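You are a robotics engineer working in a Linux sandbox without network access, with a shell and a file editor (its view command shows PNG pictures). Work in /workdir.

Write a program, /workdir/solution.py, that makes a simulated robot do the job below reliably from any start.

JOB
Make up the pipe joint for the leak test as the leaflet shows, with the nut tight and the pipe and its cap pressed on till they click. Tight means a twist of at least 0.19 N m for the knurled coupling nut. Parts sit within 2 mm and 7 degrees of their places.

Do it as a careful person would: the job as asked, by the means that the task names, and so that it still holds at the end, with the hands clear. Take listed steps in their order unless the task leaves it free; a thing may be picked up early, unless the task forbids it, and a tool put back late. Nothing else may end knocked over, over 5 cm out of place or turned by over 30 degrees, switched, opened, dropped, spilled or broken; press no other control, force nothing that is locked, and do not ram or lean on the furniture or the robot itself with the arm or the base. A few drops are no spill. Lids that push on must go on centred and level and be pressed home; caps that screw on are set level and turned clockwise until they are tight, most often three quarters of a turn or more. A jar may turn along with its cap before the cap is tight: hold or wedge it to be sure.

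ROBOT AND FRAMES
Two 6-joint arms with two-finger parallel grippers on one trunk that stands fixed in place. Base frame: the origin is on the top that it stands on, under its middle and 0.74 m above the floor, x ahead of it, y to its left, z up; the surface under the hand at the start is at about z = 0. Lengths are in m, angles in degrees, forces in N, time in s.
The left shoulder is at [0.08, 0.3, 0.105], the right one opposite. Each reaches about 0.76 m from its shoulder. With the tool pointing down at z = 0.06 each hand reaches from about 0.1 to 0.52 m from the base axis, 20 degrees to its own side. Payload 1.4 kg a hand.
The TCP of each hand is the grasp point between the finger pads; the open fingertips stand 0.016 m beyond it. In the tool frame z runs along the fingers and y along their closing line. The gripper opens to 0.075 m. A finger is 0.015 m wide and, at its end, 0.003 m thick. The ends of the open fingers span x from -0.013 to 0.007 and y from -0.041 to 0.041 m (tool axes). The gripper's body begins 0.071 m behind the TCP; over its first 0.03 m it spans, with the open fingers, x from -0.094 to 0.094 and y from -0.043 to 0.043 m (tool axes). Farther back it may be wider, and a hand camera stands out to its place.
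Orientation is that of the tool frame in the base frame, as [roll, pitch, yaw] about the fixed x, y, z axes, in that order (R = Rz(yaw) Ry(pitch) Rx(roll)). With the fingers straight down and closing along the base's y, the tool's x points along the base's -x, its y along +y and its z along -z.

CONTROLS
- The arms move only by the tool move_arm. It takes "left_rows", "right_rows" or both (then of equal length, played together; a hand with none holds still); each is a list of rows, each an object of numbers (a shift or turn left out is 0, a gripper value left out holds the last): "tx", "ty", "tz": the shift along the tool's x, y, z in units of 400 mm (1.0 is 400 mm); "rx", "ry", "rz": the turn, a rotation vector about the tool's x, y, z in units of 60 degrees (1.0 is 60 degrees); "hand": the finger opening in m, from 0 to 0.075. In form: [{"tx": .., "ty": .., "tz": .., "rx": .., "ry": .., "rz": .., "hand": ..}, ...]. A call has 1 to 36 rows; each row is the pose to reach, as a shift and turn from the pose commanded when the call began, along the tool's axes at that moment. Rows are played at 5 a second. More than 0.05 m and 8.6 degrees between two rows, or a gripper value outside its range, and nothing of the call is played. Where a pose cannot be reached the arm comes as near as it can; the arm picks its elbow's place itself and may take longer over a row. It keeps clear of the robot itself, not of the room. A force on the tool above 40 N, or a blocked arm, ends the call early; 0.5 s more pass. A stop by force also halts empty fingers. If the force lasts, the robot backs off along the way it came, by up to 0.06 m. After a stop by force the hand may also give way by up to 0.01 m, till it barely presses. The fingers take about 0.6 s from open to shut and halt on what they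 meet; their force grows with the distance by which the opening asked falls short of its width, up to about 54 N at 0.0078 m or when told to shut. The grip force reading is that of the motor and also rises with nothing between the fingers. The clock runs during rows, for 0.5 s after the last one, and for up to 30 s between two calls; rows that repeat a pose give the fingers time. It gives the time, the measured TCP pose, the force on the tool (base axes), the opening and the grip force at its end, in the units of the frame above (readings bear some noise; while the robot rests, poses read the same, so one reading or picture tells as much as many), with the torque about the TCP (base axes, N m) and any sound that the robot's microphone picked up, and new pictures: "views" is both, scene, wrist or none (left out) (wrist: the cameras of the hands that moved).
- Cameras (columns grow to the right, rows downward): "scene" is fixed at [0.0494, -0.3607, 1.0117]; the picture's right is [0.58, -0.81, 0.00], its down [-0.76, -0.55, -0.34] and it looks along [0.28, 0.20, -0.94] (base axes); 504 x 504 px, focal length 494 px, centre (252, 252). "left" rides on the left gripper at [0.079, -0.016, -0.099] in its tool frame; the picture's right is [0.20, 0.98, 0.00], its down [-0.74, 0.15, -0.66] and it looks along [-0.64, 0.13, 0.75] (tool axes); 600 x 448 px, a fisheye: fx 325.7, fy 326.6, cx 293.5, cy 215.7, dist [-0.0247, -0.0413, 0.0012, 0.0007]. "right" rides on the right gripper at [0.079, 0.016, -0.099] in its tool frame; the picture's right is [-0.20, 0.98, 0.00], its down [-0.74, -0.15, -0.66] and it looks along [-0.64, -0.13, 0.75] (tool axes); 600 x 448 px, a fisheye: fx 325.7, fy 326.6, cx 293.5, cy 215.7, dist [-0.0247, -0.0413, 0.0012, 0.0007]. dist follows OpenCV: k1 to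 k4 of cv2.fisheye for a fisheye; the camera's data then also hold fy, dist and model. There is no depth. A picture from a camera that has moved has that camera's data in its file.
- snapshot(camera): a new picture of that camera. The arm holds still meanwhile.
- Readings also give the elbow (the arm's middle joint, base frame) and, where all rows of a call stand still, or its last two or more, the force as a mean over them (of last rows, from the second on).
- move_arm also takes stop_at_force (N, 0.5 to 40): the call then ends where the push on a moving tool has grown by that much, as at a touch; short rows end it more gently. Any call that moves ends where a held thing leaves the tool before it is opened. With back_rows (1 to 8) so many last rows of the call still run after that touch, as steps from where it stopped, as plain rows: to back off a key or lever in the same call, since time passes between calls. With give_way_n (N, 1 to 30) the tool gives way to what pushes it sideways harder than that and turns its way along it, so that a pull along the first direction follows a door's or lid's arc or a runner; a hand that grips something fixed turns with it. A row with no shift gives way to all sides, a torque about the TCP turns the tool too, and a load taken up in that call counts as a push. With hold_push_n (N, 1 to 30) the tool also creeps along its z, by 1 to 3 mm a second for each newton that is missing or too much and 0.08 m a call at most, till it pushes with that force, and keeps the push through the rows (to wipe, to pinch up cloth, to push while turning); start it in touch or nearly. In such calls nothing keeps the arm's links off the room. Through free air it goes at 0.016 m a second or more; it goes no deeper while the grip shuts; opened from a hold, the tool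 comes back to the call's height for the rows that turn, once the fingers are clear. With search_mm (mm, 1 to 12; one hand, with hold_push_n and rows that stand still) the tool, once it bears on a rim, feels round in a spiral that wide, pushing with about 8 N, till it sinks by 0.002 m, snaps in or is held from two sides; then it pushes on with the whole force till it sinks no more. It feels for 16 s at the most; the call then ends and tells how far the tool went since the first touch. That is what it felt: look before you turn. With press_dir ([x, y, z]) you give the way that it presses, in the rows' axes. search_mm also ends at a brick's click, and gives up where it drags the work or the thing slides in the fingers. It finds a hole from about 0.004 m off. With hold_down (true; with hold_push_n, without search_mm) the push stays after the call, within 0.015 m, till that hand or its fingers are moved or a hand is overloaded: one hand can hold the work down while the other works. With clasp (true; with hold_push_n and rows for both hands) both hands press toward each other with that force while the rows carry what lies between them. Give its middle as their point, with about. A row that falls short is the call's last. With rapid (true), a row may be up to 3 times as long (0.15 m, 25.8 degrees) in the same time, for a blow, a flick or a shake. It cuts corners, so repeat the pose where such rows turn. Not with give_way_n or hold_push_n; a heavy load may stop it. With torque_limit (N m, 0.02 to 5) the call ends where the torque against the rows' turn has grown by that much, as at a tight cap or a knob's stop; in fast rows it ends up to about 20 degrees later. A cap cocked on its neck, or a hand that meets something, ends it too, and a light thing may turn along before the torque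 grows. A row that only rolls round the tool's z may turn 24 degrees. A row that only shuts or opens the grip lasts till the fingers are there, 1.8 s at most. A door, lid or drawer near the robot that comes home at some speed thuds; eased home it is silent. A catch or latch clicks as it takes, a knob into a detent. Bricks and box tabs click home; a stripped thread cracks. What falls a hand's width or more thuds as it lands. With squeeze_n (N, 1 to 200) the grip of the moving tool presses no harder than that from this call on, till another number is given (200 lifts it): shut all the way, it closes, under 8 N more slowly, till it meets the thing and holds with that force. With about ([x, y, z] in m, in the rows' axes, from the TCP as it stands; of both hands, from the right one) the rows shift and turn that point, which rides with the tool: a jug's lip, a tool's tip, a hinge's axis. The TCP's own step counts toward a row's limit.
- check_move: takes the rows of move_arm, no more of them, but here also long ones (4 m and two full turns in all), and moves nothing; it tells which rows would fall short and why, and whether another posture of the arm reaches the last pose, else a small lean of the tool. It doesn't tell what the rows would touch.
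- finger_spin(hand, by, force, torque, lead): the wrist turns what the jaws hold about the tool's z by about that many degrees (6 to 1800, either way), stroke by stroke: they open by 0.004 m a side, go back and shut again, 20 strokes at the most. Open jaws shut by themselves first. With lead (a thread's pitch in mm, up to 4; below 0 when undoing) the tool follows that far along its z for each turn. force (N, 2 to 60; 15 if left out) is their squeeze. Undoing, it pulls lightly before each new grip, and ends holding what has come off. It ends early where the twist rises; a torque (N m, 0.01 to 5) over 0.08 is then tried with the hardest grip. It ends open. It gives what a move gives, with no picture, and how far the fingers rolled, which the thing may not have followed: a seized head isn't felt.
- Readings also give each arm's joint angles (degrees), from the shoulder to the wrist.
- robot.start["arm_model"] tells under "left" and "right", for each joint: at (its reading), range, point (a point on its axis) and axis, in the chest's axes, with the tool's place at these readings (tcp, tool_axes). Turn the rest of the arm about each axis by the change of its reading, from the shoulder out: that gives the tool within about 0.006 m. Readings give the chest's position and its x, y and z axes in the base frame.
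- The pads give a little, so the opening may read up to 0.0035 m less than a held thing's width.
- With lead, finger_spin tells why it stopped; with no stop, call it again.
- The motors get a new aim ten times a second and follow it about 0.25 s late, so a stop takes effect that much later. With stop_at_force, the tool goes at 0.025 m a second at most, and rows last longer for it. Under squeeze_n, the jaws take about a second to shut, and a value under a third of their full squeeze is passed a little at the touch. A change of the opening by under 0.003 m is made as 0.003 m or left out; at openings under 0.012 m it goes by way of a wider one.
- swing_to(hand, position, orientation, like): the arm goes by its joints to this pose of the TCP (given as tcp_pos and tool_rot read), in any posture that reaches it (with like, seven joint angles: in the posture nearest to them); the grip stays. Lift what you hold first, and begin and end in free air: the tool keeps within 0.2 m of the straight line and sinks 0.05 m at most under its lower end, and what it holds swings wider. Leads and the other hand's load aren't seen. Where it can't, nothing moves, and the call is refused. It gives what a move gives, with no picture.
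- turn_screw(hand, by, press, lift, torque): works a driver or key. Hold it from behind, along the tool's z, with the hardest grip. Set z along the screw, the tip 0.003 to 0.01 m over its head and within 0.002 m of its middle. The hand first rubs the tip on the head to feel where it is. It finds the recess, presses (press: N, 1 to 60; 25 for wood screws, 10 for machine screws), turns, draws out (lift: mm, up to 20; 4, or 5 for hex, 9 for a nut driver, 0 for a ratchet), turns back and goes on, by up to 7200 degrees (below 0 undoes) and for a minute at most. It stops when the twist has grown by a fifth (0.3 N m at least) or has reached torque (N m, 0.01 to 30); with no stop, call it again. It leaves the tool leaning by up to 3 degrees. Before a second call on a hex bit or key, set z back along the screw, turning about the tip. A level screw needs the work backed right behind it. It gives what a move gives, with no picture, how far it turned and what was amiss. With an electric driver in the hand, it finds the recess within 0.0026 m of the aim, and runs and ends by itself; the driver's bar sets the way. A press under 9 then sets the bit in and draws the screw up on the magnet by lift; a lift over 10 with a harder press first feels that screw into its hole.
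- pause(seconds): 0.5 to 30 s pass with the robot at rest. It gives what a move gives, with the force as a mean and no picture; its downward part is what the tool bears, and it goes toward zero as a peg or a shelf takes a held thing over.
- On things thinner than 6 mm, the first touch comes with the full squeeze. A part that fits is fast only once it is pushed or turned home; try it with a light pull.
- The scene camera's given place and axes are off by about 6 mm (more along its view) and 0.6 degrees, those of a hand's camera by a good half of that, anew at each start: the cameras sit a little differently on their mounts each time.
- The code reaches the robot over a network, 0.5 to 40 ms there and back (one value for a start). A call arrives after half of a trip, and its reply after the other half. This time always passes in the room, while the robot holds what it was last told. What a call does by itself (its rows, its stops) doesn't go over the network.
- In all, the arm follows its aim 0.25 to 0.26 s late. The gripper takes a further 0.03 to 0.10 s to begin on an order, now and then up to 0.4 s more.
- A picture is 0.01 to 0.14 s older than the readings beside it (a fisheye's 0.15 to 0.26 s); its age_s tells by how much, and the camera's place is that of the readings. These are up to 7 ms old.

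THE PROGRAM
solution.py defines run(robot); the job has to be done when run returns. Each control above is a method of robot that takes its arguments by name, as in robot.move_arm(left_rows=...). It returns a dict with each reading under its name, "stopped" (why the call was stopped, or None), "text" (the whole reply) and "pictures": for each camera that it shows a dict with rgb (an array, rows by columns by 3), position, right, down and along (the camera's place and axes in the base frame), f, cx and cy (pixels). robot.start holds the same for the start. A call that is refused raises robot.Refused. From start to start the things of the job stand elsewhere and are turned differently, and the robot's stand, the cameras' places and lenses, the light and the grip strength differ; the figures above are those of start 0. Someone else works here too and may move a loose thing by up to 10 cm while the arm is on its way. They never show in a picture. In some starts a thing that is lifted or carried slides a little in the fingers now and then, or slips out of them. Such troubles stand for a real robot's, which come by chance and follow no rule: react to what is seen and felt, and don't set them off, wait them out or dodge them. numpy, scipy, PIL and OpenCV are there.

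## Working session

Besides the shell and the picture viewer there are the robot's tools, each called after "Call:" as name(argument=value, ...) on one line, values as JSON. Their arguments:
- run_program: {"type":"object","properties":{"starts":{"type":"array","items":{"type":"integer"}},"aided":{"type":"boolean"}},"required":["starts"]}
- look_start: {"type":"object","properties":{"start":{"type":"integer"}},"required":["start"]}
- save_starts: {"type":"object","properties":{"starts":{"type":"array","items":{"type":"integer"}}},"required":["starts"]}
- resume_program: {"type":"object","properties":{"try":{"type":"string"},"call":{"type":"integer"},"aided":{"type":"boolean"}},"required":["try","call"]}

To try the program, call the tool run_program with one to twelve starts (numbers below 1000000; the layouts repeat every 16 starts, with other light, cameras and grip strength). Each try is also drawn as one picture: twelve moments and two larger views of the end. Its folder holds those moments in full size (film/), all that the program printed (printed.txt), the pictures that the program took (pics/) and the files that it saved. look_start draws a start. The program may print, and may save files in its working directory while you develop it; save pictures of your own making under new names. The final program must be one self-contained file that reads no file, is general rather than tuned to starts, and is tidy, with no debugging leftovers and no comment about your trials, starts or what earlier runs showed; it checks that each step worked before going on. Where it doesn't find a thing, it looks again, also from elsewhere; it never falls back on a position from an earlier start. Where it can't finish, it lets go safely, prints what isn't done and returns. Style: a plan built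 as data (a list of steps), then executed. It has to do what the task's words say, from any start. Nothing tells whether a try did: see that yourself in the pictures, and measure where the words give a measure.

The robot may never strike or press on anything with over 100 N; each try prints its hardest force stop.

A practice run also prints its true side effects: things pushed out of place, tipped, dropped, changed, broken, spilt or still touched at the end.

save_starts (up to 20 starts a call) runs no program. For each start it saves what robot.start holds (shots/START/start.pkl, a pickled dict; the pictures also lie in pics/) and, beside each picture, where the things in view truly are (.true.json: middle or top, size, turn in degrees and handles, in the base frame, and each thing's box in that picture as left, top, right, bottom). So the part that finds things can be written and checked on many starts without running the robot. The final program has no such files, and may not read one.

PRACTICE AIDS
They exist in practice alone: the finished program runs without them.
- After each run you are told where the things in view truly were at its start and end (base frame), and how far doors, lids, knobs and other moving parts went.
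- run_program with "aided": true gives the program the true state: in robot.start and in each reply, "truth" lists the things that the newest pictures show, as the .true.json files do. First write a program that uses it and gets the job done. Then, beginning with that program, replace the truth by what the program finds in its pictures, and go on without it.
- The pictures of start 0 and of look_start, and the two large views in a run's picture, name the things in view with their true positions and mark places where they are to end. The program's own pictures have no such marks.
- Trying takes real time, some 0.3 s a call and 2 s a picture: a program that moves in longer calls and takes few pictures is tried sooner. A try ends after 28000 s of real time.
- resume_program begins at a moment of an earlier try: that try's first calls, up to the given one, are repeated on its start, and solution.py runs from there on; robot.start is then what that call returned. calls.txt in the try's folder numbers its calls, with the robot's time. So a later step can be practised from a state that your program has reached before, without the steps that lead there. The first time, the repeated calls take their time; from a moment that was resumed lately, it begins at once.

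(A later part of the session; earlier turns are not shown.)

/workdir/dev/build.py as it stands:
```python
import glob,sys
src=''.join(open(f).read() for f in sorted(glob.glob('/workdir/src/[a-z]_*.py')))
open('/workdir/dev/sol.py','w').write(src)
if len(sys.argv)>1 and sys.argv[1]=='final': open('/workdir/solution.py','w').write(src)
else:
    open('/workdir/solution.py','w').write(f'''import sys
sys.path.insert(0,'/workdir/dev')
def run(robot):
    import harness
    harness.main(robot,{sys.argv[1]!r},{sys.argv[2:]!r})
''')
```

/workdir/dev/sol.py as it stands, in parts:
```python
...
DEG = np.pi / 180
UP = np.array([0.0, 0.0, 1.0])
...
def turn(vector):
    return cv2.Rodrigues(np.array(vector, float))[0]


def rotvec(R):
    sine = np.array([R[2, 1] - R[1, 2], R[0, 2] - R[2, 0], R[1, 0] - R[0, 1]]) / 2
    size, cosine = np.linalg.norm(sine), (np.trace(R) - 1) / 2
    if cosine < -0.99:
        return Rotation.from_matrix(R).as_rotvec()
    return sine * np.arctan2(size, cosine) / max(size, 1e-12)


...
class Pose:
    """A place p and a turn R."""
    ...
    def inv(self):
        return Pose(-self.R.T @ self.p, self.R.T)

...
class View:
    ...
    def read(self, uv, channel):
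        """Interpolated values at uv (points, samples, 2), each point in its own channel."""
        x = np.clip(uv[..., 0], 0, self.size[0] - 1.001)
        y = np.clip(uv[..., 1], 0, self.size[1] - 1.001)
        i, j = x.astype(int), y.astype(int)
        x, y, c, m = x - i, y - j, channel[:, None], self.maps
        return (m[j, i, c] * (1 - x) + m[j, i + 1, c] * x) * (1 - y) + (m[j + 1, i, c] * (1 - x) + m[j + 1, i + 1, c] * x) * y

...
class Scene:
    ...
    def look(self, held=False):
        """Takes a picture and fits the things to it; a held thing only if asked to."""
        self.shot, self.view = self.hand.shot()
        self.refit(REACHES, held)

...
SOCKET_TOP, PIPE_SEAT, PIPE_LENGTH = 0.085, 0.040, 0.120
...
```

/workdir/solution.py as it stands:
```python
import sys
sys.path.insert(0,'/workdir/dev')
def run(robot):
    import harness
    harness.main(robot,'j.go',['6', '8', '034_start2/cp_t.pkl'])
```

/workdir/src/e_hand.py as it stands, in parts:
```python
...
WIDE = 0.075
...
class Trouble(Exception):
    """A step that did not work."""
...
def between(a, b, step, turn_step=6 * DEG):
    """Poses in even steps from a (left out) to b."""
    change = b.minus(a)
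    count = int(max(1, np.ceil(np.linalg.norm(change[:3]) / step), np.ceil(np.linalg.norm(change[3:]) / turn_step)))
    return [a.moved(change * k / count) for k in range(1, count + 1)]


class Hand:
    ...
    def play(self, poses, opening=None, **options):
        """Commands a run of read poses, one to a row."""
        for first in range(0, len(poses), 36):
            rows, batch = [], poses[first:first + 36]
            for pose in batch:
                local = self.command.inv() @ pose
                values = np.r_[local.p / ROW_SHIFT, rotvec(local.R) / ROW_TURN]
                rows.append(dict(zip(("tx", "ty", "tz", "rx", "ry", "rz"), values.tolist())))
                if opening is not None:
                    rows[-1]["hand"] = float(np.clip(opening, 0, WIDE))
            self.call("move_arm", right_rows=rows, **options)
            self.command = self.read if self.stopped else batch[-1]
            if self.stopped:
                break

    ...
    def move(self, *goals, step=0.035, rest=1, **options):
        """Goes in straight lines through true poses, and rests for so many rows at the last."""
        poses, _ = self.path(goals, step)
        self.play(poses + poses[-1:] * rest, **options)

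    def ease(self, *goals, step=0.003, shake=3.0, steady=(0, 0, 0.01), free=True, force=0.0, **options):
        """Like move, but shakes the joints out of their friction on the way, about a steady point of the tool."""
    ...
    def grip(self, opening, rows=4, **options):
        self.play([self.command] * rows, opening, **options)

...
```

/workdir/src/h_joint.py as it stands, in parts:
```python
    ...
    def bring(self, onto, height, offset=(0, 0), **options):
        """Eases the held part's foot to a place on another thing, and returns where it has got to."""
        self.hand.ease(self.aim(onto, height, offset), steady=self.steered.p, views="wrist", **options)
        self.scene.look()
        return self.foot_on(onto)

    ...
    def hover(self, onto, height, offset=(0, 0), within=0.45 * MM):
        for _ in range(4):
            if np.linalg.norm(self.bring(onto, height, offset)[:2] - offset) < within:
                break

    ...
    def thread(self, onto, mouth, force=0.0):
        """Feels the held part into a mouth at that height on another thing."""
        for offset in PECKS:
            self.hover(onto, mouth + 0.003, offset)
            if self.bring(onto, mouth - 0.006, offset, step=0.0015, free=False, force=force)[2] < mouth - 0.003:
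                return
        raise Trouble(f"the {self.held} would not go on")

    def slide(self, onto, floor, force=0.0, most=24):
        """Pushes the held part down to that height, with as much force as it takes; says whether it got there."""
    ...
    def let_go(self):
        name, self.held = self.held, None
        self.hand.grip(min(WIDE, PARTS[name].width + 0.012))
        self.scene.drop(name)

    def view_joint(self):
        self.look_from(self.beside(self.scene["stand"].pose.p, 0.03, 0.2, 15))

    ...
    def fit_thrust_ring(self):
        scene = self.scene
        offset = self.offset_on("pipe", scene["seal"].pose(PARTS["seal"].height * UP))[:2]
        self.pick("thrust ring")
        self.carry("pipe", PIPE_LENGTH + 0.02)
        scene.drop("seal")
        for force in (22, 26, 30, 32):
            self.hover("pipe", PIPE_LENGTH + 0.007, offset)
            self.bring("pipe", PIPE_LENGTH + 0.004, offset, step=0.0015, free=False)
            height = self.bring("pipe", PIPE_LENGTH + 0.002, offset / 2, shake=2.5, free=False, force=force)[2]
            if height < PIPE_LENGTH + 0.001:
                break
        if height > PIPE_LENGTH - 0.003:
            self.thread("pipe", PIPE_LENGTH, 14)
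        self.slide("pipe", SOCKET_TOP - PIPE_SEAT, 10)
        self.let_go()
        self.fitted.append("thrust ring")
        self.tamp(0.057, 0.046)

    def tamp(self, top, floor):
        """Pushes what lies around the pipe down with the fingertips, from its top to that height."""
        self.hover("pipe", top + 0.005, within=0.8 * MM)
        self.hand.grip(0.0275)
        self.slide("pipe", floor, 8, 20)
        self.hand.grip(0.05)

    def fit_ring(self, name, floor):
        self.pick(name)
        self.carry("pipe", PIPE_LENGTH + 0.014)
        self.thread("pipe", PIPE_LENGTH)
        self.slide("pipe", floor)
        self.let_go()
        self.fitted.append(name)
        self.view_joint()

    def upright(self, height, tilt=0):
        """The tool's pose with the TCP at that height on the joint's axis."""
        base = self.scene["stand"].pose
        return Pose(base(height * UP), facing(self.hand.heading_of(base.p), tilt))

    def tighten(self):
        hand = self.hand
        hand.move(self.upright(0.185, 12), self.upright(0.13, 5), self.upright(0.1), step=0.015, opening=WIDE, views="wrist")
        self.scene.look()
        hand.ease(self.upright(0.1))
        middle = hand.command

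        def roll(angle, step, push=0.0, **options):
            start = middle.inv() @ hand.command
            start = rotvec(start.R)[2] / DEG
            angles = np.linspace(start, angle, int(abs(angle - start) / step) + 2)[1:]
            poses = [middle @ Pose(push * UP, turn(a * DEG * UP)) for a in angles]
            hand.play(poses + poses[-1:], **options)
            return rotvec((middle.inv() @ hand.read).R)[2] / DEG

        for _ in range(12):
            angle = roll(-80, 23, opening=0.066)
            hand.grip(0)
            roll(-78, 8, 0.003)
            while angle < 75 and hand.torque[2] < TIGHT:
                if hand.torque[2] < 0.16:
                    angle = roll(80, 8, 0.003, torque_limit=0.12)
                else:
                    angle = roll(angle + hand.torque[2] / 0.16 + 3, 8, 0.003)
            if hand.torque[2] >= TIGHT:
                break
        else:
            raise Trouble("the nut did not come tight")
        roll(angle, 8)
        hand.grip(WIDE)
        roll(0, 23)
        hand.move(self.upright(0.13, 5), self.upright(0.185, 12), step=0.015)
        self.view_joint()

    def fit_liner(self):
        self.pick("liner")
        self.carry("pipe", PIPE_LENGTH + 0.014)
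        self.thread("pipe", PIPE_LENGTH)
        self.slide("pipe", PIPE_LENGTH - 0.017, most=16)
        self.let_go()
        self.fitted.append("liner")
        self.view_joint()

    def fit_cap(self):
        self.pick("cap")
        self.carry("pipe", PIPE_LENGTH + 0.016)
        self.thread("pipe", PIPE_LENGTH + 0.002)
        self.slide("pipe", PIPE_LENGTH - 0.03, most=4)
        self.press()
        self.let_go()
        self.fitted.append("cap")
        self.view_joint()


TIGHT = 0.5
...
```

Call:
resume_program(try="034_start2", call=228, aided=true)

```text
start 2: the program ran to its end; ended at 556 s after 7 calls; force stops 0; side effects: cf nut is still touched; cf pipe is still touched; picture: runs/036_start2/film.png
truly, at the start (base frame, m): fitting stand middle [0.38, -0.2, 0.043], turned -90.0 degrees; rubber seal middle [0.35, 0.04, 0.023], turned -90.0 degrees; thrust ring middle [0.35, 0.12, 0.022], turned -90.0 degrees; grip ring middle [0.44, 0.04, 0.023], turned -90.0 degrees; pipe liner middle [0.402, 0.117, 0.022], turned -114.0 degrees; marked pipe middle [0.449, -0.509, 0.068], turned -89.0 degrees; knurled coupling nut middle [0.358, -0.436, 0.029], turned -89.0 degrees; push-on cap middle [0.37, -0.517, 0.031], turned 31.0 degrees; coupling board middle [0.399, -0.47, 0.014], turned -89.0 degrees; ring board middle [0.395, 0.08, 0.012], turned -90.0 degrees
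truly, at the end (base frame, m): fitting stand middle [0.38, -0.2, 0.043], turned -90.0 degrees; pipe liner middle [0.402, 0.117, 0.022], turned -114.0 degrees; marked pipe middle [0.367, -0.2, 0.1], turned -43.0 degrees; knurled coupling nut middle [0.367, -0.2, 0.088], turned 48.0 degrees; push-on cap middle [0.37, -0.516, 0.031], turned 31.0 degrees; ring board middle [0.394, 0.08, 0.012], turned -90.0 degrees; pipe joint leaflet middle [0.626, -0.212, 0.133], turned -91.0 degrees; coupling board middle [0.399, -0.47, 0.014], turned -89.0 degrees
, right_rows=rows, **options)
    ~~~~~~~~~^^^^^^^^^^^^^^^^^^^^^^^^^^^^^^^^^^^^^^^^
  File "/workdir/dev/sol.py", line 854, in call
    self.note(getattr(self.robot, control)(**arguments))
              ~~~~~~~~~~~~~~~~~~~~~~~~~~~~^^^^^^^^^^^^^
  File "/workdir/dev/harness.py", line 18, in call
    s.n+=1;r=f(**kw);s.keep(r)
             ~^^^^^^
           ~~~~~~~~~~~~^^
Refused: row 1 steps farther than a row can; nothing moved
```

```bash
cd /workdir; TZ_=1 python dev/l2.py 36 | cut -c1-200
```

```text
===== 6 screw the nut tight
#229 10 h75.0 z99.5 F0,-0,1 o75.0/0 | sta.33/62 pip.47/59 lin1.00/12 TIPS [-2.8 -.1 44.7]sealT(367 -200 z70 t1 y-152) thruT(367 -200 z75 t1 y-117) gripT(367 -200 z87 t1 y-115) nutT(367 -200 z69 t0 y-1
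#230 9 z97.5 F-0,0,-1 o75.0/0
#231 5 h66.0 z96.1 F1,0,0 o66.0/0
#232 4 h0.0 z96.5 F1,0,-0 o52.9/54
#233 2 z96.4 F2,-1,3 o52.9/54
#234 21 {'torque_limit': 0.12} z97.3 F-2,-2,2 o52.9/54
Traceback (most recent call last):
  File "/workdir/dev/harness.py", line 61, in main
    getattr(importlib.import_module(name),fn or 'run')(REC,*args)
    ~~~~~~~~~~~~~~~~~~~~~~~~~~~~~~~~~~~~~~~~~~~~~~~~~~^^^^^^^^^^^
  File "/workdir/dev/j.py", line 44, in go
    try: fn(job,*args)
         ~~^^^^^^^^^^^
  File "/workdir/dev/sol.py", line 1501, in tighten
    angle = roll(-80, 23, opening=0.066)
  File "/workdir/dev/sol.py", line 1497, in roll
    hand.play(poses + poses[-1:], **options)
    ~~~~~~~~~^^^^^^^^^^^^^^^^^^^^^^^^^^^^^^^
  File "/workdir/dev/sol.py", line 891, in play
    self.call("move_arm", right_rows=rows, **options)
    ~~~~~~~~~^^^^^^^^^^^^^^^^^^^^^^^^^^^^^^^^^^^^^^^^
  File "/workdir/dev/sol.py", line 854, in call
    self.note(getattr(self.robot, control)(**arguments))
              ~~~~~~~~~~~~~~~~~~~~~~~~~~~~^^^^^^^^^^^^^
  File "/workdir/dev/harness.py", line 18, in call
    s.n+=1;r=f(**kw);s.keep(r)
             ~^^^^^^
Refused: row 1 steps farther than a row can; nothing moved
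```

```bash
cd /workdir; python - <<'E'
s=open('src/e_hand.py').read()
s=s.replace('''        for first in range(0, len(poses), 36):
''','''        poses = [pose for a, b in zip([self.command] + poses, poses) for pose in between(a, b, 0.045, 8.2 * DEG)]
        for first in range(0, len(poses), 36):
''')
open('src/e_hand.py','w').write(s)
s=open('src/h_joint.py').read()
a=s.index("    def tighten(self):");b=s.index("    def fit_liner(self):")
s=s[:a]+'''    def tighten(self):
        hand = self.hand
        hand.move(self.upright(0.185, 12), self.upright(0.13, 5), self.upright(0.107), step=0.015, opening=WIDE, views="wrist")
        self.scene.look()
        hand.ease(self.upright(0.107))
        middle = hand.command

        def roll(angle, push=0.0, **options):
            start = rotvec((middle.inv() @ hand.command).R)[2] / DEG
            angles = np.linspace(start, angle, int(abs(angle - start) / 8) + 2)
            hand.play([middle @ Pose(push * UP, turn(a * DEG * UP)) for a in np.r_[angles, angle]], **options)
            return rotvec((middle.inv() @ hand.read).R)[2] / DEG

        for _ in range(12):
            hand.grip(0.066, rows=2)
            angle = roll(-80)
            hand.grip(0, rows=3)
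            roll(-78, 0.004)
            while angle < 75 and hand.torque[2] < TIGHT:
                if hand.torque[2] < 0.16:
                    angle = roll(80, 0.004, torque_limit=0.12)
                else:
                    angle = roll(angle + hand.torque[2] / 0.16 + 3, 0.004)
            if hand.torque[2] >= TIGHT:
                break
        else:
            raise Trouble("the nut did not come tight")
        roll(angle)
        hand.grip(WIDE)
        roll(0)
        hand.move(self.upright(0.13, 5), self.upright(0.185, 12), step=0.015)
        self.view_joint()

'''+s[b:]
s=s.replace('self.slide("pipe", SOCKET_TOP - PIPE_SEAT, 10)','self.slide("pipe", 0.047, 10)').replace("self.tamp(0.057, 0.046)","self.tamp(0.059, 0.047)")
open('src/h_joint.py','w').write(s)
E
python dev/build.py j.go 6 8 034_start2/cp_t.pkl
```

```text
(no output)
```

Call:
resume_program(try="034_start2", call=228, aided=true)

```text
start 2: the program ran to its end; ended at 758 s after 86 calls; force stops 0; side effects: cf liner is still touched; picture: runs/037_start2/film.png
truly, at the start (base frame, m): fitting stand middle [0.38, -0.2, 0.043], turned -90.0 degrees; rubber seal middle [0.35, 0.04, 0.023], turned -90.0 degrees; thrust ring middle [0.35, 0.12, 0.022], turned -90.0 degrees; grip ring middle [0.44, 0.04, 0.023], turned -90.0 degrees; pipe liner middle [0.402, 0.117, 0.022], turned -114.0 degrees; marked pipe middle [0.449, -0.509, 0.068], turned -89.0 degrees; knurled coupling nut middle [0.358, -0.436, 0.029], turned -89.0 degrees; push-on cap middle [0.37, -0.517, 0.031], turned 31.0 degrees; coupling board middle [0.399, -0.47, 0.014], turned -89.0 degrees; ring board middle [0.395, 0.08, 0.012], turned -90.0 degrees
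truly, at the end (base frame, m): fitting stand middle [0.375, -0.209, 0.043], turned -133.0 degrees; pipe liner middle [0.365, -0.2, 0.172], turned -139.0 degrees; marked pipe middle [0.365, -0.2, 0.1], turned -86.0 degrees; knurled coupling nut middle [0.365, -0.2, 0.088], turned -90.0 degrees; push-on cap middle [0.37, -0.516, 0.031], turned 31.0 degrees; ring board middle [0.394, 0.08, 0.012], turned -90.0 degrees; pipe joint leaflet middle [0.626, -0.212, 0.133], turned -91.0 degrees; coupling board middle [0.399, -0.47, 0.014], turned -89.0 degrees
checkpoint 6 262
TROUBLE 7 the liner would not go on
```

```bash
cd /workdir; TZ_=1 python dev/l2.py 37 | cut -c1-170
```

```text
===== 6 screw the nut tight
#229 10 h75.0 z106.5 F-1,-1,1 o75.0/0 | sta.32/59 pip.42/62 lin1.00/15 TIPS [-2.6 -.5 5.8]sealT(367 -200 z70 t1 y-152) thruT(367 -200 z75 t1 y-117) gripT(367 -200 z87 t1 
#230 9 z105.1 F0,0,-1 o75.0/0
#231 2 h66.0 z105.1 F-0,0,-1 o66.0/0
#232 13 z104.5 F-1,-1,1 o66.0/0
#233 3 h0.0 z104.4 F-0,-1,-1 o52.9/54
#234 3 z104.2 F-0,-1,0 o52.9/53
#235 22 {'torque_limit': 0.12} z105.5 F-2,-1,2 o52.9/54
#236 2 h66.0 z103.2 F-0,0,0 o66.0/0
#237 23 z104.0 F0,-0,-0 o66.0/0
#238 3 h0.0 z103.9 F2,1,1 o53.0/55
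#239 3 z103.8 F4,-0,3 o53.0/54
#240 22 {'torque_limit': 0.12} z104.8 F-0,1,2 Tz-0.24 o52.9/54 stopped in row 13 (right hand): the torque grew by the amount asked
#241 12 {'torque_limit': 0.12} z105.0 F-0,-1,-0 o52.9/54 stopped in row 5 (right hand): the torque grew by the amount asked
#242 10 {'torque_limit': 0.12} z105.0 F-1,-0,-1 Tz-0.15 o52.5/52 stopped in row 8 (right hand): the torque grew by the amount asked
#243 5 {'torque_limit': 0.12} z105.1 F1,-0,1 o52.5/52 stopped in row 2 (right hand): the torque grew by the amount asked
#244 5 {'torque_limit': 0.12} z105.1 F-2,-0,-1 Tz-0.25 o52.5/53 stopped in row 3 (right hand): the torque grew by the amount asked
#245 5 {'torque_limit': 0.12} z105.2 F-2,-0,-0 Tz-0.15 o52.5/51 stopped in row 2 (right hand): the torque grew by the amount asked
#246 5 {'torque_limit': 0.12} z105.0 F-1,-0,0 o52.5/52 stopped in row 3 (right hand): the torque grew by the amount asked
#247 5 {'torque_limit': 0.12} z105.0 F-0,-0,-0 o52.5/52 stopped in row 3 (right hand): the torque grew by the amount asked
#248 5 {'torque_limit': 0.12} z105.0 F-0,-0,1 o52.5/52 stopped in row 2 (right hand): the torque grew by the amount asked
#249 5 {'torque_limit': 0.12} z105.1 F-0,-0,-1 o52.5/52 stopped in row 5 (right hand): the torque grew by the amount asked
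#250 3 {'torque_limit': 0.12} z105.1 F1,0,1 o52.5/52 stopped in row 3 (right hand): the torque grew by the amount asked
#251 3 {'torque_limit': 0.12} z105.1 F1,-1,0 o52.5/52 stopped in row 3 (right hand): the torque grew by the amount asked
#252 3 {'torque_limit': 0.12} z105.1 F-1,0,-0 o52.5/52 stopped in row 3 (right hand): the torque grew by the amount asked
#253 3 {'torque_limit': 0.12} z105.1 F-0,1,-0 o52.5/52 stopped in row 3 (right hand): the torque grew by the amount asked
#254 3 {'torque_limit': 0.12} z105.1 F-1,0,-1 o52.5/52 stopped in row 2 (right hand): the torque grew by the amount asked
#255 3 {'torque_limit': 0.12} z105.1 F-2,0,-0 o52.5/52 stopped in row 3 (right hand): the torque grew by the amount asked
#256 3 {'torque_limit': 0.12} z105.2 F-1,-0,-0 o52.5/52 stopped in row 2 (right hand): the torque grew by the amount asked
#257 3 {'torque_limit': 0.12} z105.0 F5,-0,5 Tz1.12 o52.5/51
#258 3 z105.2 F-6,-2,-1 o52.5/52
#259 4 h75.0 z104.5 F-2,1,-1 o74.6/0
#260 12 z105.3 F-3,-1,-2 o74.6/0
#261 7 z177.6 F-1,-0,0 o74.6/0
#262 5 z196.0 F1,1,0 o74.6/0 | sta.09/14 pip.55/67 lin.84/32
    pipeT(365 -200 z40 t0 y-86) sealT(367 -200 z70 t1 y-152) thrust ringT(367 -200 z75 t1 y-117) grip ringT(367 -200 z87 t1 y-115) nutT(365 -200 z67 t0 y-90)
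== checkpoint 6 call 262
===== 7 put the liner into the pipe
  > choose_grip liner -> (-15, 20)
#263 16 z88.2 F-2,-1,-1 o74.6/0 | lin.97/84
#264 11 h38.4 z69.7 F-0,-0,1 o38.6/0 | lin1.00/97
#265 14 z43.5 F2,2,1 o38.6/0 | lin1.00/113
#266 9 z48.9 F-1,-2,-1 o38.6/0 | lin1.00/109
#267 9 z45.0 F2,2,1 o38.6/0 | lin1.00/110
  > straddle liner -15 20 -> True
#268 4 h0.0 z47.4 F-1,-2,-0 o22.4/54
#269 18 z74.0 F0,0,-0 o22.4/54 | lin.92/99 liner loc [-.8 -.0 1.2] tilt 1.9 foot [13.1 291.1 -2.2] T(402 118 z36 t1 y-115)
  > pick liner -> None
#270 16 z203.0 F2,2,1 o22.3/54 | pip.47/53 lin.92/99 liner loc [-.8 -.0 1.2] tilt .7 foot [ 1.1 .6 131.4] T(368 -198 z170 t1 y-133)
#271 12 z193.4 F2,0,1 o22.3/55 | pip.43/48 lin.92/99 liner loc [-.8 -.0 1.2] tilt .1 foot [ -.3 -1.2 121.8] T(367 -200 z160 t1 y-134)
#272 9 z193.9 F0,-1,-2 o22.3/54 | pip.43/47 lin.92/99 liner loc [-.8 -.0 1.2] tilt .1 foot [ .0 -.1 122.5 ] T(367 -200 z160 t1 y-133)
#273 15 z190.9 F-1,0,2 o21.9/54 | pip.42/47 lin.92/99 liner loc [-.8 -.0 1.2] tilt 1.3 foot [ -.1 -.4 119.9] T(366 -200 z158 t0 y-136)
#274 11 z191.7 F-1,-0,-4 o21.9/54 | pip.41/45 lin.92/99 liner loc [-.8 -.0 1.2] tilt .3 foot [ -.2 -.1 12.2] T(366 -200 z158 t1 y-136)
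#275 9 z191.9 F1,-0,-1 o21.9/54 | pip.42/46 lin.92/99 liner loc [-.8 -.0 1.2] tilt .5 foot [ -.2 -.2 12.4 ] T(366 -200 z158 t2 y-136)
#276 9 z192.1 F-1,-0,-2 o21.9/54 | pip.39/43 lin.92/99 liner loc [-.8 -.0 1.2] tilt .4 foot [ -.1 -.2 12.6 ] T(366 -200 z158 t1 y-136)
#277 9 z194.7 F-1,-0,-0 o21.9/54 | pip.45/50 lin.92/99 liner loc [-.8 -.0 1.2] tilt .3 foot [ 1.2 -.2 123.0] T(368 -199 z161 t1 y-136)
#278 15 z192.9 F-0,1,3 o21.9/54 | pip.44/49 lin.92/99 liner loc [-.8 -.0 1.2] tilt 1.7 foot [ 2.9 .5 121.6] T(369 -198 z160 t1 y-137)
#279 11 z194.8 F0,-1,-0 o21.9/54 | pip.44/48 lin.92/99 liner loc [-.8 -.0 1.2] tilt .3 foot [ -1.1 .0 123.3] T(366 -200 z162 t1 y-137)
#280 15 z191.4 F-0,-0,3 o21.9/54 | pip.40/44 lin.92/99 liner loc [-.8 -.0 1.2] tilt 1.5 foot [ -.1 .7 12.0] T(366 -199 z159 t0 y-137)
#281 11 z194.1 F0,0,-1 o21.8/54 | pip.42/47 lin.92/99 liner loc [-.8 -.0 1.2] tilt .3 foot [ -.0 .6 122.6] T(366 -199 z161 t1 y-139)
#282 15 z192.8 F-1,-0,4 o21.8/54 | pip.41/45 lin.92/99 liner loc [-.8 -.0 1.2] tilt 1.6 foot [ 1.1 1.1 121.4] T(367 -198 z159 t2 y-138)
#283 11 z194.3 F-0,0,-0 o21.8/54 | pip.45/50 lin.92/99 liner loc [-.8 -.0 1.2] tilt .4 foot [ .4 -1.4 122.8] T(367 -201 z161 t1 y-139)
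#284 9 z194.0 F4,1,2 o21.8/54 | pip.41/45 lin.92/99 liner loc [-.8 -.0 1.2] tilt .4 foot [ .0 -.8 122.6] T(367 -200 z160 t1 y-138)
#285 15 z191.6 F-1,-0,2 o21.8/54 | pip.43/48 lin.92/99 liner loc [-.8 -.0 1.2] tilt 1.1 foot [ .2 .1 12.1] T(366 -200 z158 t1 y-138)
#286 11 z192.2 F1,1,-1 o21.8/54 | pip.42/46 lin.92/99 liner loc [-.8 -.0 1.2] tilt .5 foot [ -.2 -.0 12.4] T(366 -200 z159 t1 y-138)
#287 9 z195.1 F1,1,-0 o21.8/54 | pip.44/49 lin.92/99 liner loc [-.8 -.0 1.2] tilt .5 foot [ 2.2 .2 123.4] T(369 -199 z162 t1 y-138)
#288 9 z194.1 F-1,-1,-2 o21.8/54 | pip.45/50 lin.92/99 liner loc [-.8 -.0 1.2] tilt .3 foot [ 1.7 .4 122.6] T(368 -199 z161 t1 y-138)
#289 16 z192.9 F-1,-0,2 o21.8/54 | pip.45/51 lin.92/99 liner loc [-.8 -.0 1.2] tilt 1.7 foot [ 3.8 -.2 121.6] T(370 -199 z160 t2 y-139)
#290 11 z195.0 F-2,-1,-1 o21.8/54 | pip.39/43 lin.92/99 liner loc [-.8 -.0 1.2] tilt .1 foot [ -2.3 -.0 123.4] T(364 -200 z162 t1 y-138)
#291 9 z194.3 F-2,0,-1 o21.8/54 | pip.41/45 lin.92/99 liner loc [-.8 -.0 1.2] tilt .3 foot [ -1.5 .3 122.7] T(365 -200 z161 t1 y-139)
#292 9 z194.1 F1,1,0 o21.8/54 | pip.40/44 lin.92/99 liner loc [-.8 -.0 1.2] tilt .4 foot [ -.8 .5 122.5] T(365 -199 z161 t1 y-138)
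#293 9 z194.3 F-1,-0,-1 o21.8/54 | pip.41/45 lin.92/99 liner loc [-.8 -.0 1.2] tilt .4 foot [ -.6 .1 122.9 ] T(365 -200 z161 t1 y-139)
#294 15 z191.2 F0,-0,4 o21.8/54 | pip.39/44 lin.92/99 liner loc [-.8 -.0 1.2] tilt 1.7 foot [ -.1 .3 119.8] T(365 -199 z158 t2 y-139)
#295 11 z192.1 F1,0,-0 o21.8/54 | pip.42/47 lin.92/99 liner loc [-.8 -.0 1.2] tilt .4 foot [ -.3 .4 12.3] T(366 -199 z158 t1 y-139)
#296 9 z192.2 F2,-0,-0 o21.8/54 | pip.43/48 lin.92/99 liner loc [-.8 -.0 1.2] tilt .3 foot [ -.5 .2 12.4] T(366 -199 z159 t1 y-139)
#297 9 z194.6 F1,0,-0 o21.8/54 | pip.42/48 lin.92/99 liner loc [-.8 -.0 1.2] tilt .6 foot [ 2.2 1.3 122.8] T(368 -198 z161 t1 y-139)
#298 9 z195.4 F-1,-0,-1 o21.8/54 | pip.42/46 lin.92/99 liner loc [-.8 -.0 1.2] tilt .4 foot [ .8 .6 123.7] T(367 -199 z162 t1 y-138)
#299 16 z193.0 F-1,-1,3 o21.8/54 | pip.44/50 lin.92/99 liner loc [-.8 -.0 1.2] tilt 1.8 foot [ 2.2 1.0 121.7] T(367 -198 z160 t2 y-139)
#300 11 z194.2 F0,-0,-1 o21.8/54 | pip.44/48 lin.92/99 liner loc [-.8 -.0 1.2] tilt .4 foot [ -.5 -.3 122.4] T(366 -200 z161 t1 y-139)
#301 9 z194.5 F-2,-0,-2 o21.8/54 | pip.41/46 lin.92/99 liner loc [-.8 -.0 1.2] tilt .3 foot [ -1.5 -.0 122.7] T(365 -200 z161 t1 y-138)
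#302 9 z194.9 F2,-0,-0 o21.8/54 | pip.45/50 lin.92/99 liner loc [-.8 -.0 1.2] tilt .7 foot [ .2 -1.1 123.4] T(367 -201 z162 t1 y-139)
#303 9 z194.9 F0,0,-0 o21.8/54 | pip.43/48 lin.92/99 liner loc [-.8 -.0 1.2] tilt .3 foot [ -.6 -.6 123.2] T(366 -201 z162 t1 y-139)
#304 15 z190.8 F-2,0,1 o21.8/54 | pip.39/44 lin.92/99 liner loc [-.8 -.0 1.2] tilt 1.4 foot [ .0 -.1 119.4] T(365 -200 z157 t2 y-139)
#305 11 z191.3 F0,0,-1 o21.8/54 | pip.44/49 lin.92/99 liner loc [-.8 -.0 1.2] tilt .4 foot [ -.4 .0 119.6] T(366 -200 z158 t0 y-139)
#306 9 z191.5 F-1,-0,-2 o21.8/54 | pip.43/47 lin.92/99 liner loc [-.8 -.0 1.2] tilt .3 foot [ -.3 -.0 119.8] T(366 -200 z158 t1 y-139)
#307 9 z191.6 F-0,-0,-2 o21.8/54 | pip.44/48 lin.92/99 liner loc [-.8 -.0 1.2] tilt .3 foot [ -.4 -.2 119.8] T(366 -200 z158 t0 y-139)
#308 9 z191.7 F-0,0,-1 o21.8/54 | pip.44/48 lin.92/99 liner loc [-.8 -.0 1.2] tilt .3 foot [ -.4 -.2 119.9] T(366 -200 z158 t1 y-139)
#309 15 z190.7 F-2,-1,1 o21.8/54 | pip.43/49 lin.92/99 liner loc [-.8 -.0 1.2] tilt 1.1 foot [ -.0 -.2 119.3 ] T(366 -200 z158 t1 y-139)
#310 11 z191.5 F-1,-1,-4 o21.8/54 | pip.45/49 lin.92/99 liner loc [-.8 -.0 1.2] tilt .5 foot [ -.4 .0 119.7] T(365 -200 z158 t1 y-139)
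#311 9 z191.6 F0,-0,-0 o21.8/54 | pip.45/49 lin.92/99 liner loc [-.8 -.0 1.2] tilt .2 foot [ -.5 -.0 119.8] T(365 -200 z158 t1 y-139)
#312 9 z191.8 F-2,-1,-4 o21.8/54 | pip.42/47 lin.92/99 liner loc [-.8 -.0 1.2] tilt .4 foot [ -.5 .0 12.0] T(365 -200 z158 t1 y-139)
#313 9 z192.0 F-0,-1,-3 o21.8/54 | pip.44/48 lin.92/99 liner loc [-.8 -.0 1.2] tilt .4 foot [ -.6 -.1 12.2] T(365 -200 z159 t1 y-139)
#314 16 z191.0 F-0,-1,3 o21.8/54 | pip.42/47 lin.92/99 liner loc [-.8 -.0 1.2] tilt 1.6 foot [ -.3 .0 119.5] T(365 -200 z158 t2 y-139)
TROUBLE the liner would not go on
```

```bash
cd /workdir; python - <<'E'
s=open('src/h_joint.py').read()
a=s.index("        def roll(angle, push");b=s.index("        roll(angle)\n")
s=s[:a]+'''        def roll(angle, push=0.0):
            start = rotvec((middle.inv() @ hand.command).R)[2] / DEG
            angles = np.linspace(start, angle, int(abs(angle - start) / 8) + 2)[1:]
            hand.play([middle @ Pose(push * UP, turn(a * DEG * UP)) for a in np.r_[angles, angle]])
            return rotvec((middle.inv() @ hand.read).R)[2] / DEG

        stiff = 0
        for _ in range(12):
            hand.grip(0.066, rows=2)
            aim = angle = roll(-80)
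            hand.grip(0, rows=3)
            while aim < 75 and hand.torque[2] < TIGHT and stiff < 7:
                aim += 4 if hand.torque[2] > 0.14 or stiff else 20
                angle = roll(aim, 0.004)
                stiff += hand.torque[2] > 0.3
            if hand.torque[2] >= TIGHT or stiff >= 7:
                break
        else:
            raise Trouble("the nut did not come tight")
'''+s[b:]
s=s.replace('''        self.thread("pipe", PIPE_LENGTH)
        self.slide("pipe", PIPE_LENGTH - 0.017, most=16)
        self.let_go()
        self.fitted.append("liner")
''','''        self.hover("pipe", PIPE_LENGTH + 0.003)
        self.bring("pipe", PIPE_LENGTH - 0.004, step=0.0015, free=False)
        self.slide("pipe", PIPE_LENGTH - 0.015, 6, most=28)
        self.let_go()
        self.fitted.append("liner")
        self.tamp(PIPE_LENGTH + 0.012, PIPE_LENGTH + 0.001, 0.018, 28)
''')
s=s.replace("def tamp(self, top, floor):","def tamp(self, top, floor, opening, most):").replace("self.hand.grip(0.0275)","self.hand.grip(opening)").replace('self.slide("pipe", floor, 8, 20)','self.slide("pipe", floor, 8, most)').replace("self.tamp(0.059, 0.047)","self.tamp(0.059, 0.047, 0.0275, 20)")
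s=s.replace('''        self.thread("pipe", PIPE_LENGTH + 0.002)
        self.slide("pipe", PIPE_LENGTH - 0.03, most=4)
''','''        self.hover("pipe", PIPE_LENGTH + 0.005)
        self.bring("pipe", PIPE_LENGTH - 0.004, step=0.0015, free=False)
        self.slide("pipe", PIPE_LENGTH - 0.03, most=8)
''')
open('src/h_joint.py','w').write(s)
E
python dev/build.py j.go 6 8 034_start2/cp_t.pkl
```

```text
(no output)
```

Call:
resume_program(try="034_start2", call=228, aided=true)

```text
start 2: the program ran to its end; ended at 726 s after 78 calls; force stops 0; side effects: none; picture: runs/038_start2/film.png
truly, at the start (base frame, m): fitting stand middle [0.38, -0.2, 0.043], turned -90.0 degrees; rubber seal middle [0.35, 0.04, 0.023], turned -90.0 degrees; thrust ring middle [0.35, 0.12, 0.022], turned -90.0 degrees; grip ring middle [0.44, 0.04, 0.023], turned -90.0 degrees; pipe liner middle [0.402, 0.117, 0.022], turned -114.0 degrees; marked pipe middle [0.449, -0.509, 0.068], turned -89.0 degrees; knurled coupling nut middle [0.358, -0.436, 0.029], turned -89.0 degrees; push-on cap middle [0.37, -0.517, 0.031], turned 31.0 degrees; coupling board middle [0.399, -0.47, 0.014], turned -89.0 degrees; ring board middle [0.395, 0.08, 0.012], turned -90.0 degrees
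truly, at the end (base frame, m): fitting stand middle [0.38, -0.2, 0.043], turned -90.0 degrees; pipe liner middle [0.367, -0.2, 0.15], turned -136.0 degrees; marked pipe middle [0.367, -0.2, 0.1], turned -42.0 degrees; knurled coupling nut middle [0.367, -0.2, 0.088], turned -47.0 degrees; push-on cap middle [0.367, -0.2, 0.161], turned 84.0 degrees; ring board middle [0.394, 0.08, 0.012], turned -90.0 degrees; pipe joint leaflet middle [0.626, -0.212, 0.133], turned -91.0 degrees; coupling board middle [0.399, -0.47, 0.014], turned -89.0 degrees
checkpoint 6 259
checkpoint 7 285
checkpoint 8 306
```

```bash
cd /workdir; TZ_=1 python dev/l2.py 38 243 999| sed 's/sealT.*nutT[^)]*)//' | cut -c1-170
```

```text
#243 22 z103.9 F2,1,1 o66.0/0
#244 3 h0.0 z103.4 F2,-0,-1 o52.9/54
#245 4 z103.4 F1,0,1 o52.9/54
#246 4 z104.0 F-1,-2,1 o52.9/54
#247 4 z104.3 F-3,-1,1 o52.9/54
#248 4 z104.6 F-0,-1,1 Tz0.21 o52.9/54
#249 2 z104.6 F-3,-2,0 Tz0.29 o52.9/54
#250 2 z104.6 F-3,-1,2 Tz0.33 o52.9/54
#251 2 z104.8 F1,-1,0 Tz0.35 o52.9/54
#252 2 z104.7 F-0,0,2 Tz0.41 o52.9/54
#253 2 z104.8 F-1,0,0 Tz0.48 o52.9/54
#254 2 z104.8 F0,-0,2 Tz1.02 o52.9/54
#255 2 z104.9 F-1,0,0 o52.9/54
#256 4 h75.0 z105.0 F-2,0,-0 o75.0/0
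#257 4 z104.9 F-0,-0,1 o75.0/0
#258 7 z178.3 F-2,-1,-2 o75.0/0
#259 5 z196.1 F2,-1,1 o75.0/0 | sta.36/52 pip.55/67 lin.84/31
    pipeT(367 -200 z40 t0 y-43) 
== checkpoint 6 call 259
===== 7 put the liner into the pipe
  > choose_grip liner -> (-15, 20)
#260 16 z85.7 F-1,-2,0 o75.0/0 | lin.98/86
#261 11 h38.4 z69.8 F-1,-1,1 o38.9/0 | lin1.00/97
#262 14 z45.4 F2,1,0 o38.9/0 | lin1.00/110
#263 9 z46.8 F1,1,1 o38.9/0 | lin1.00/109
  > straddle liner -15 20 -> True
#264 4 h0.0 z46.8 F0,1,0 o22.4/54
#265 17 z66.4 F1,-2,-1 o22.4/54 | lin.90/99 liner loc [ .7 -.0 1.9] tilt 1.0 foot [127.8 29.7 -11.2] T(400 116 z28 t0 y-115)
  > pick liner -> None
#266 16 z205.3 F2,1,1 o22.4/54 | pip.46/51 lin.90/99 liner loc [ .7 -.0 1.9] tilt .5 foot [ 1.0 .7 132.2] T(369 -198 z171 t1 y-132)
#267 12 z196.0 F-1,1,0 o22.4/54 | pip.42/47 lin.90/99 liner loc [ .7 -.0 1.9] tilt .2 foot [ -.0 -.3 122.9] T(368 -200 z161 t1 y-133)
#268 13 z192.1 F0,-0,3 o22.4/54 | pip.42/47 lin.90/99 liner loc [ .7 -.0 1.9] tilt .8 foot [ .2 .0 119.3] T(368 -200 z158 t1 y-133)
#269 17 z185.4 F0,-0,10 o21.9/54 | pip.42/46 lin.90/99 liner loc [ .7 -.0 1.9] tilt 1.1 foot [ .7 -.0 113.4 ] T(367 -200 z152 t1 y-136)
#270 12 z181.3 F-2,-1,11 o21.9/54 | pip.40/43 lin.90/99 liner loc [ .7 -.0 1.9] tilt .8 foot [ .4 -.2 109.5] T(367 -200 z149 t1 y-137)
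#271 12 z174.8 F-2,-1,13 o21.9/54 | pip.29/27 lin.90/99 liner loc [ .7 -.0 1.9] tilt .2 foot [ -.6 -.0 102.6] T(367 -200 z142 t2 y-137)
#272 20 z175.9 F-1,-0,-0 o21.9/54 | pip.22/20 lin.90/99 liner loc [ .7 -.0 1.9] tilt .2 foot [ -.4 -.2 102.6] T(367 -200 z142 t2 y-137)
  > slide pipe 0.105 6 -> True
#273 4 h36.4 z175.9 F-1,0,-1 o36.9/0
#274 14 z192.6 F2,1,1 o36.9/0 | sta.46/65 pip.12/16 TIPS [ 1.6 .2 137.4] lineT(367 -200 z142 t2 y-137)
#275 9 z191.9 F2,1,1 o36.9/0 | sta.47/66 pip.19/26 TIPS [ .4 .3 136.8] lineT(367 -200 z142 t2 y-137)
#276 4 h18.0 z191.9 F2,1,1 o17.9/0
#277 20 z182.0 F-1,0,12 o17.9/0 | sta.37/54 pip.35/39 TIPS [ -2.4 .3 126.7] lineT(367 -200 z140 t3 y-137)
#278 10 z178.6 F-2,-1,10 o17.9/0 | sta.38/55 pip.32/34 TIPS [ -1.8 .4 124.4] lineT(367 -200 z136 t2 y-137)
#279 12 z178.1 F0,-0,15 o17.9/0 | sta.36/54 pip.31/34 TIPS [ -1.7 .3 124.1] lineT(367 -200 z136 t2 y-137)
#280 11 z177.6 F-1,-0,19 o17.9/0 | sta.37/56 pip.15/15 TIPS [ -2.0 -.3 123.5] lineT(367 -200 z136 t2 y-137)
#281 11 z176.4 F-1,-0,23 o17.9/0 | sta.39/59 pip.12/13 TIPS [ -1.7 -.4 123.1] lineT(367 -200 z136 t1 y-137)
#282 11 z172.6 F-0,-0,25 o17.9/0 | sta.08/13 pip.09/9 TIPS [ -2.5 -.2 118.1] lineT(367 -200 z136 t0 y-137)
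#283 26 z179.4 F0,1,5 o17.9/0 | sta.34/50 pip.30/33 TIPS [ -1.1 .3 124.7] lineT(367 -200 z136 t0 y-136)
  > slide pipe 0.121 8 28 -> True
#284 4 h50.0 z178.8 F-0,1,2 o50.0/0
#285 5 z195.9 F1,1,1 o50.0/0 | sta.35/51 pip.16/19
    pipeT(367 -200 z40 t0 y-42)  linerT(367 -200 z136 t0 y-136)
== checkpoint 7 call 285
===== 8 press the cap on
  > choose_grip cap -> (0, 15)
#286 14 z97.8 F-2,2,-0 o50.0/0 | cap.94/148
#287 11 h52.8 z76.2 F-1,-0,-1 o52.9/0 | cap.92/154
#288 20 z32.0 F0,0,0 o52.9/0 | cap.80/155
#289 9 z33.1 F1,0,-0 o52.9/0 | cap.80/149
  > straddle cap 0 15 -> True
#290 4 h0.0 z33.1 F-0,-1,-1 o37.7/54
#291 17 z58.4 F2,-1,-0 o37.7/54 | cap.67/134 cap loc [-.6 -.0 4.8] tilt .5 foot [ -94.3 -301.3 -6.5] T(369 -516 z33 t0 y31)
  > pick cap -> None
#292 16 z198.1 F-4,-1,-4 o37.7/54 | pip.30/28 cap.52/104 cap loc [-.6 . 4.9] tilt .2 foot [ -.3 -1.1 134.3] T(367 -201 z174 t0 y84)
#293 12 z188.6 F0,0,-0 o37.7/54 | pip.19/15 cap.52/104 cap loc [-.6 . 4.9] tilt .3 foot [ -.0 -.2 125.1] T(368 -200 z165 t0 y84)
#294 15 z180.0 F-1,-1,-1 o37.7/54 | pip.14/10 cap.52/104 cap loc [-.6 . 4.9] tilt .1 foot [ -.5 -.1 116.3] T(368 -200 z156 t0 y84)
#295 14 z163.8 F1,1,0 o37.7/54 | cap.52/104 cap loc [-.6 . 4.9] tilt .2 foot [ -.6 . 10.1] T(368 -200 z140 t0 y84)
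#296 12 z162.1 F-2,-1,4 o37.7/55 | cap.52/104 cap loc [-.6 . 4.9] tilt 1.1 foot [-.5 -.5 98.8] T(367 -200 z138 t1 y84)
#297 12 z161.3 F-1,-1,8 o37.7/54 | cap.52/104 cap loc [-.6 . 4.9] tilt .9 foot [-.7 -.8 98.1] T(367 -200 z138 t1 y84)
#298 14 z162.5 F-2,0,-1 o37.7/54 | cap.52/104 cap loc [-.6 . 4.9] tilt .1 foot [-.9 -.6 98.9] T(368 -200 z139 t1 y84)
  > slide pipe 0.09 -> False
#299 4 z162.2 F-0,-0,3 o37.7/54
#300 4 z161.7 F-2,1,4 o37.7/54
#301 5 z161.2 F-0,1,9 o37.7/54
#302 5 z160.6 F-0,0,14 o37.7/55
#303 5 z159.5 F-1,2,19 o37.7/54 heard: snap
#304 9 z161.2 F-0,-0,2 o37.7/54
  > press -> heard: snap
#305 4 h50.8 z161.1 F0,2,0 o50.8/0
#306 5 z197.5 F1,1,1 o50.8/0 | sta.36/51
    pipeT(367 -200 z40 t0 y-42)  linerT(367 -200 z136 t0 y-136) capT(367 -2
== checkpoint 8 call 306
```

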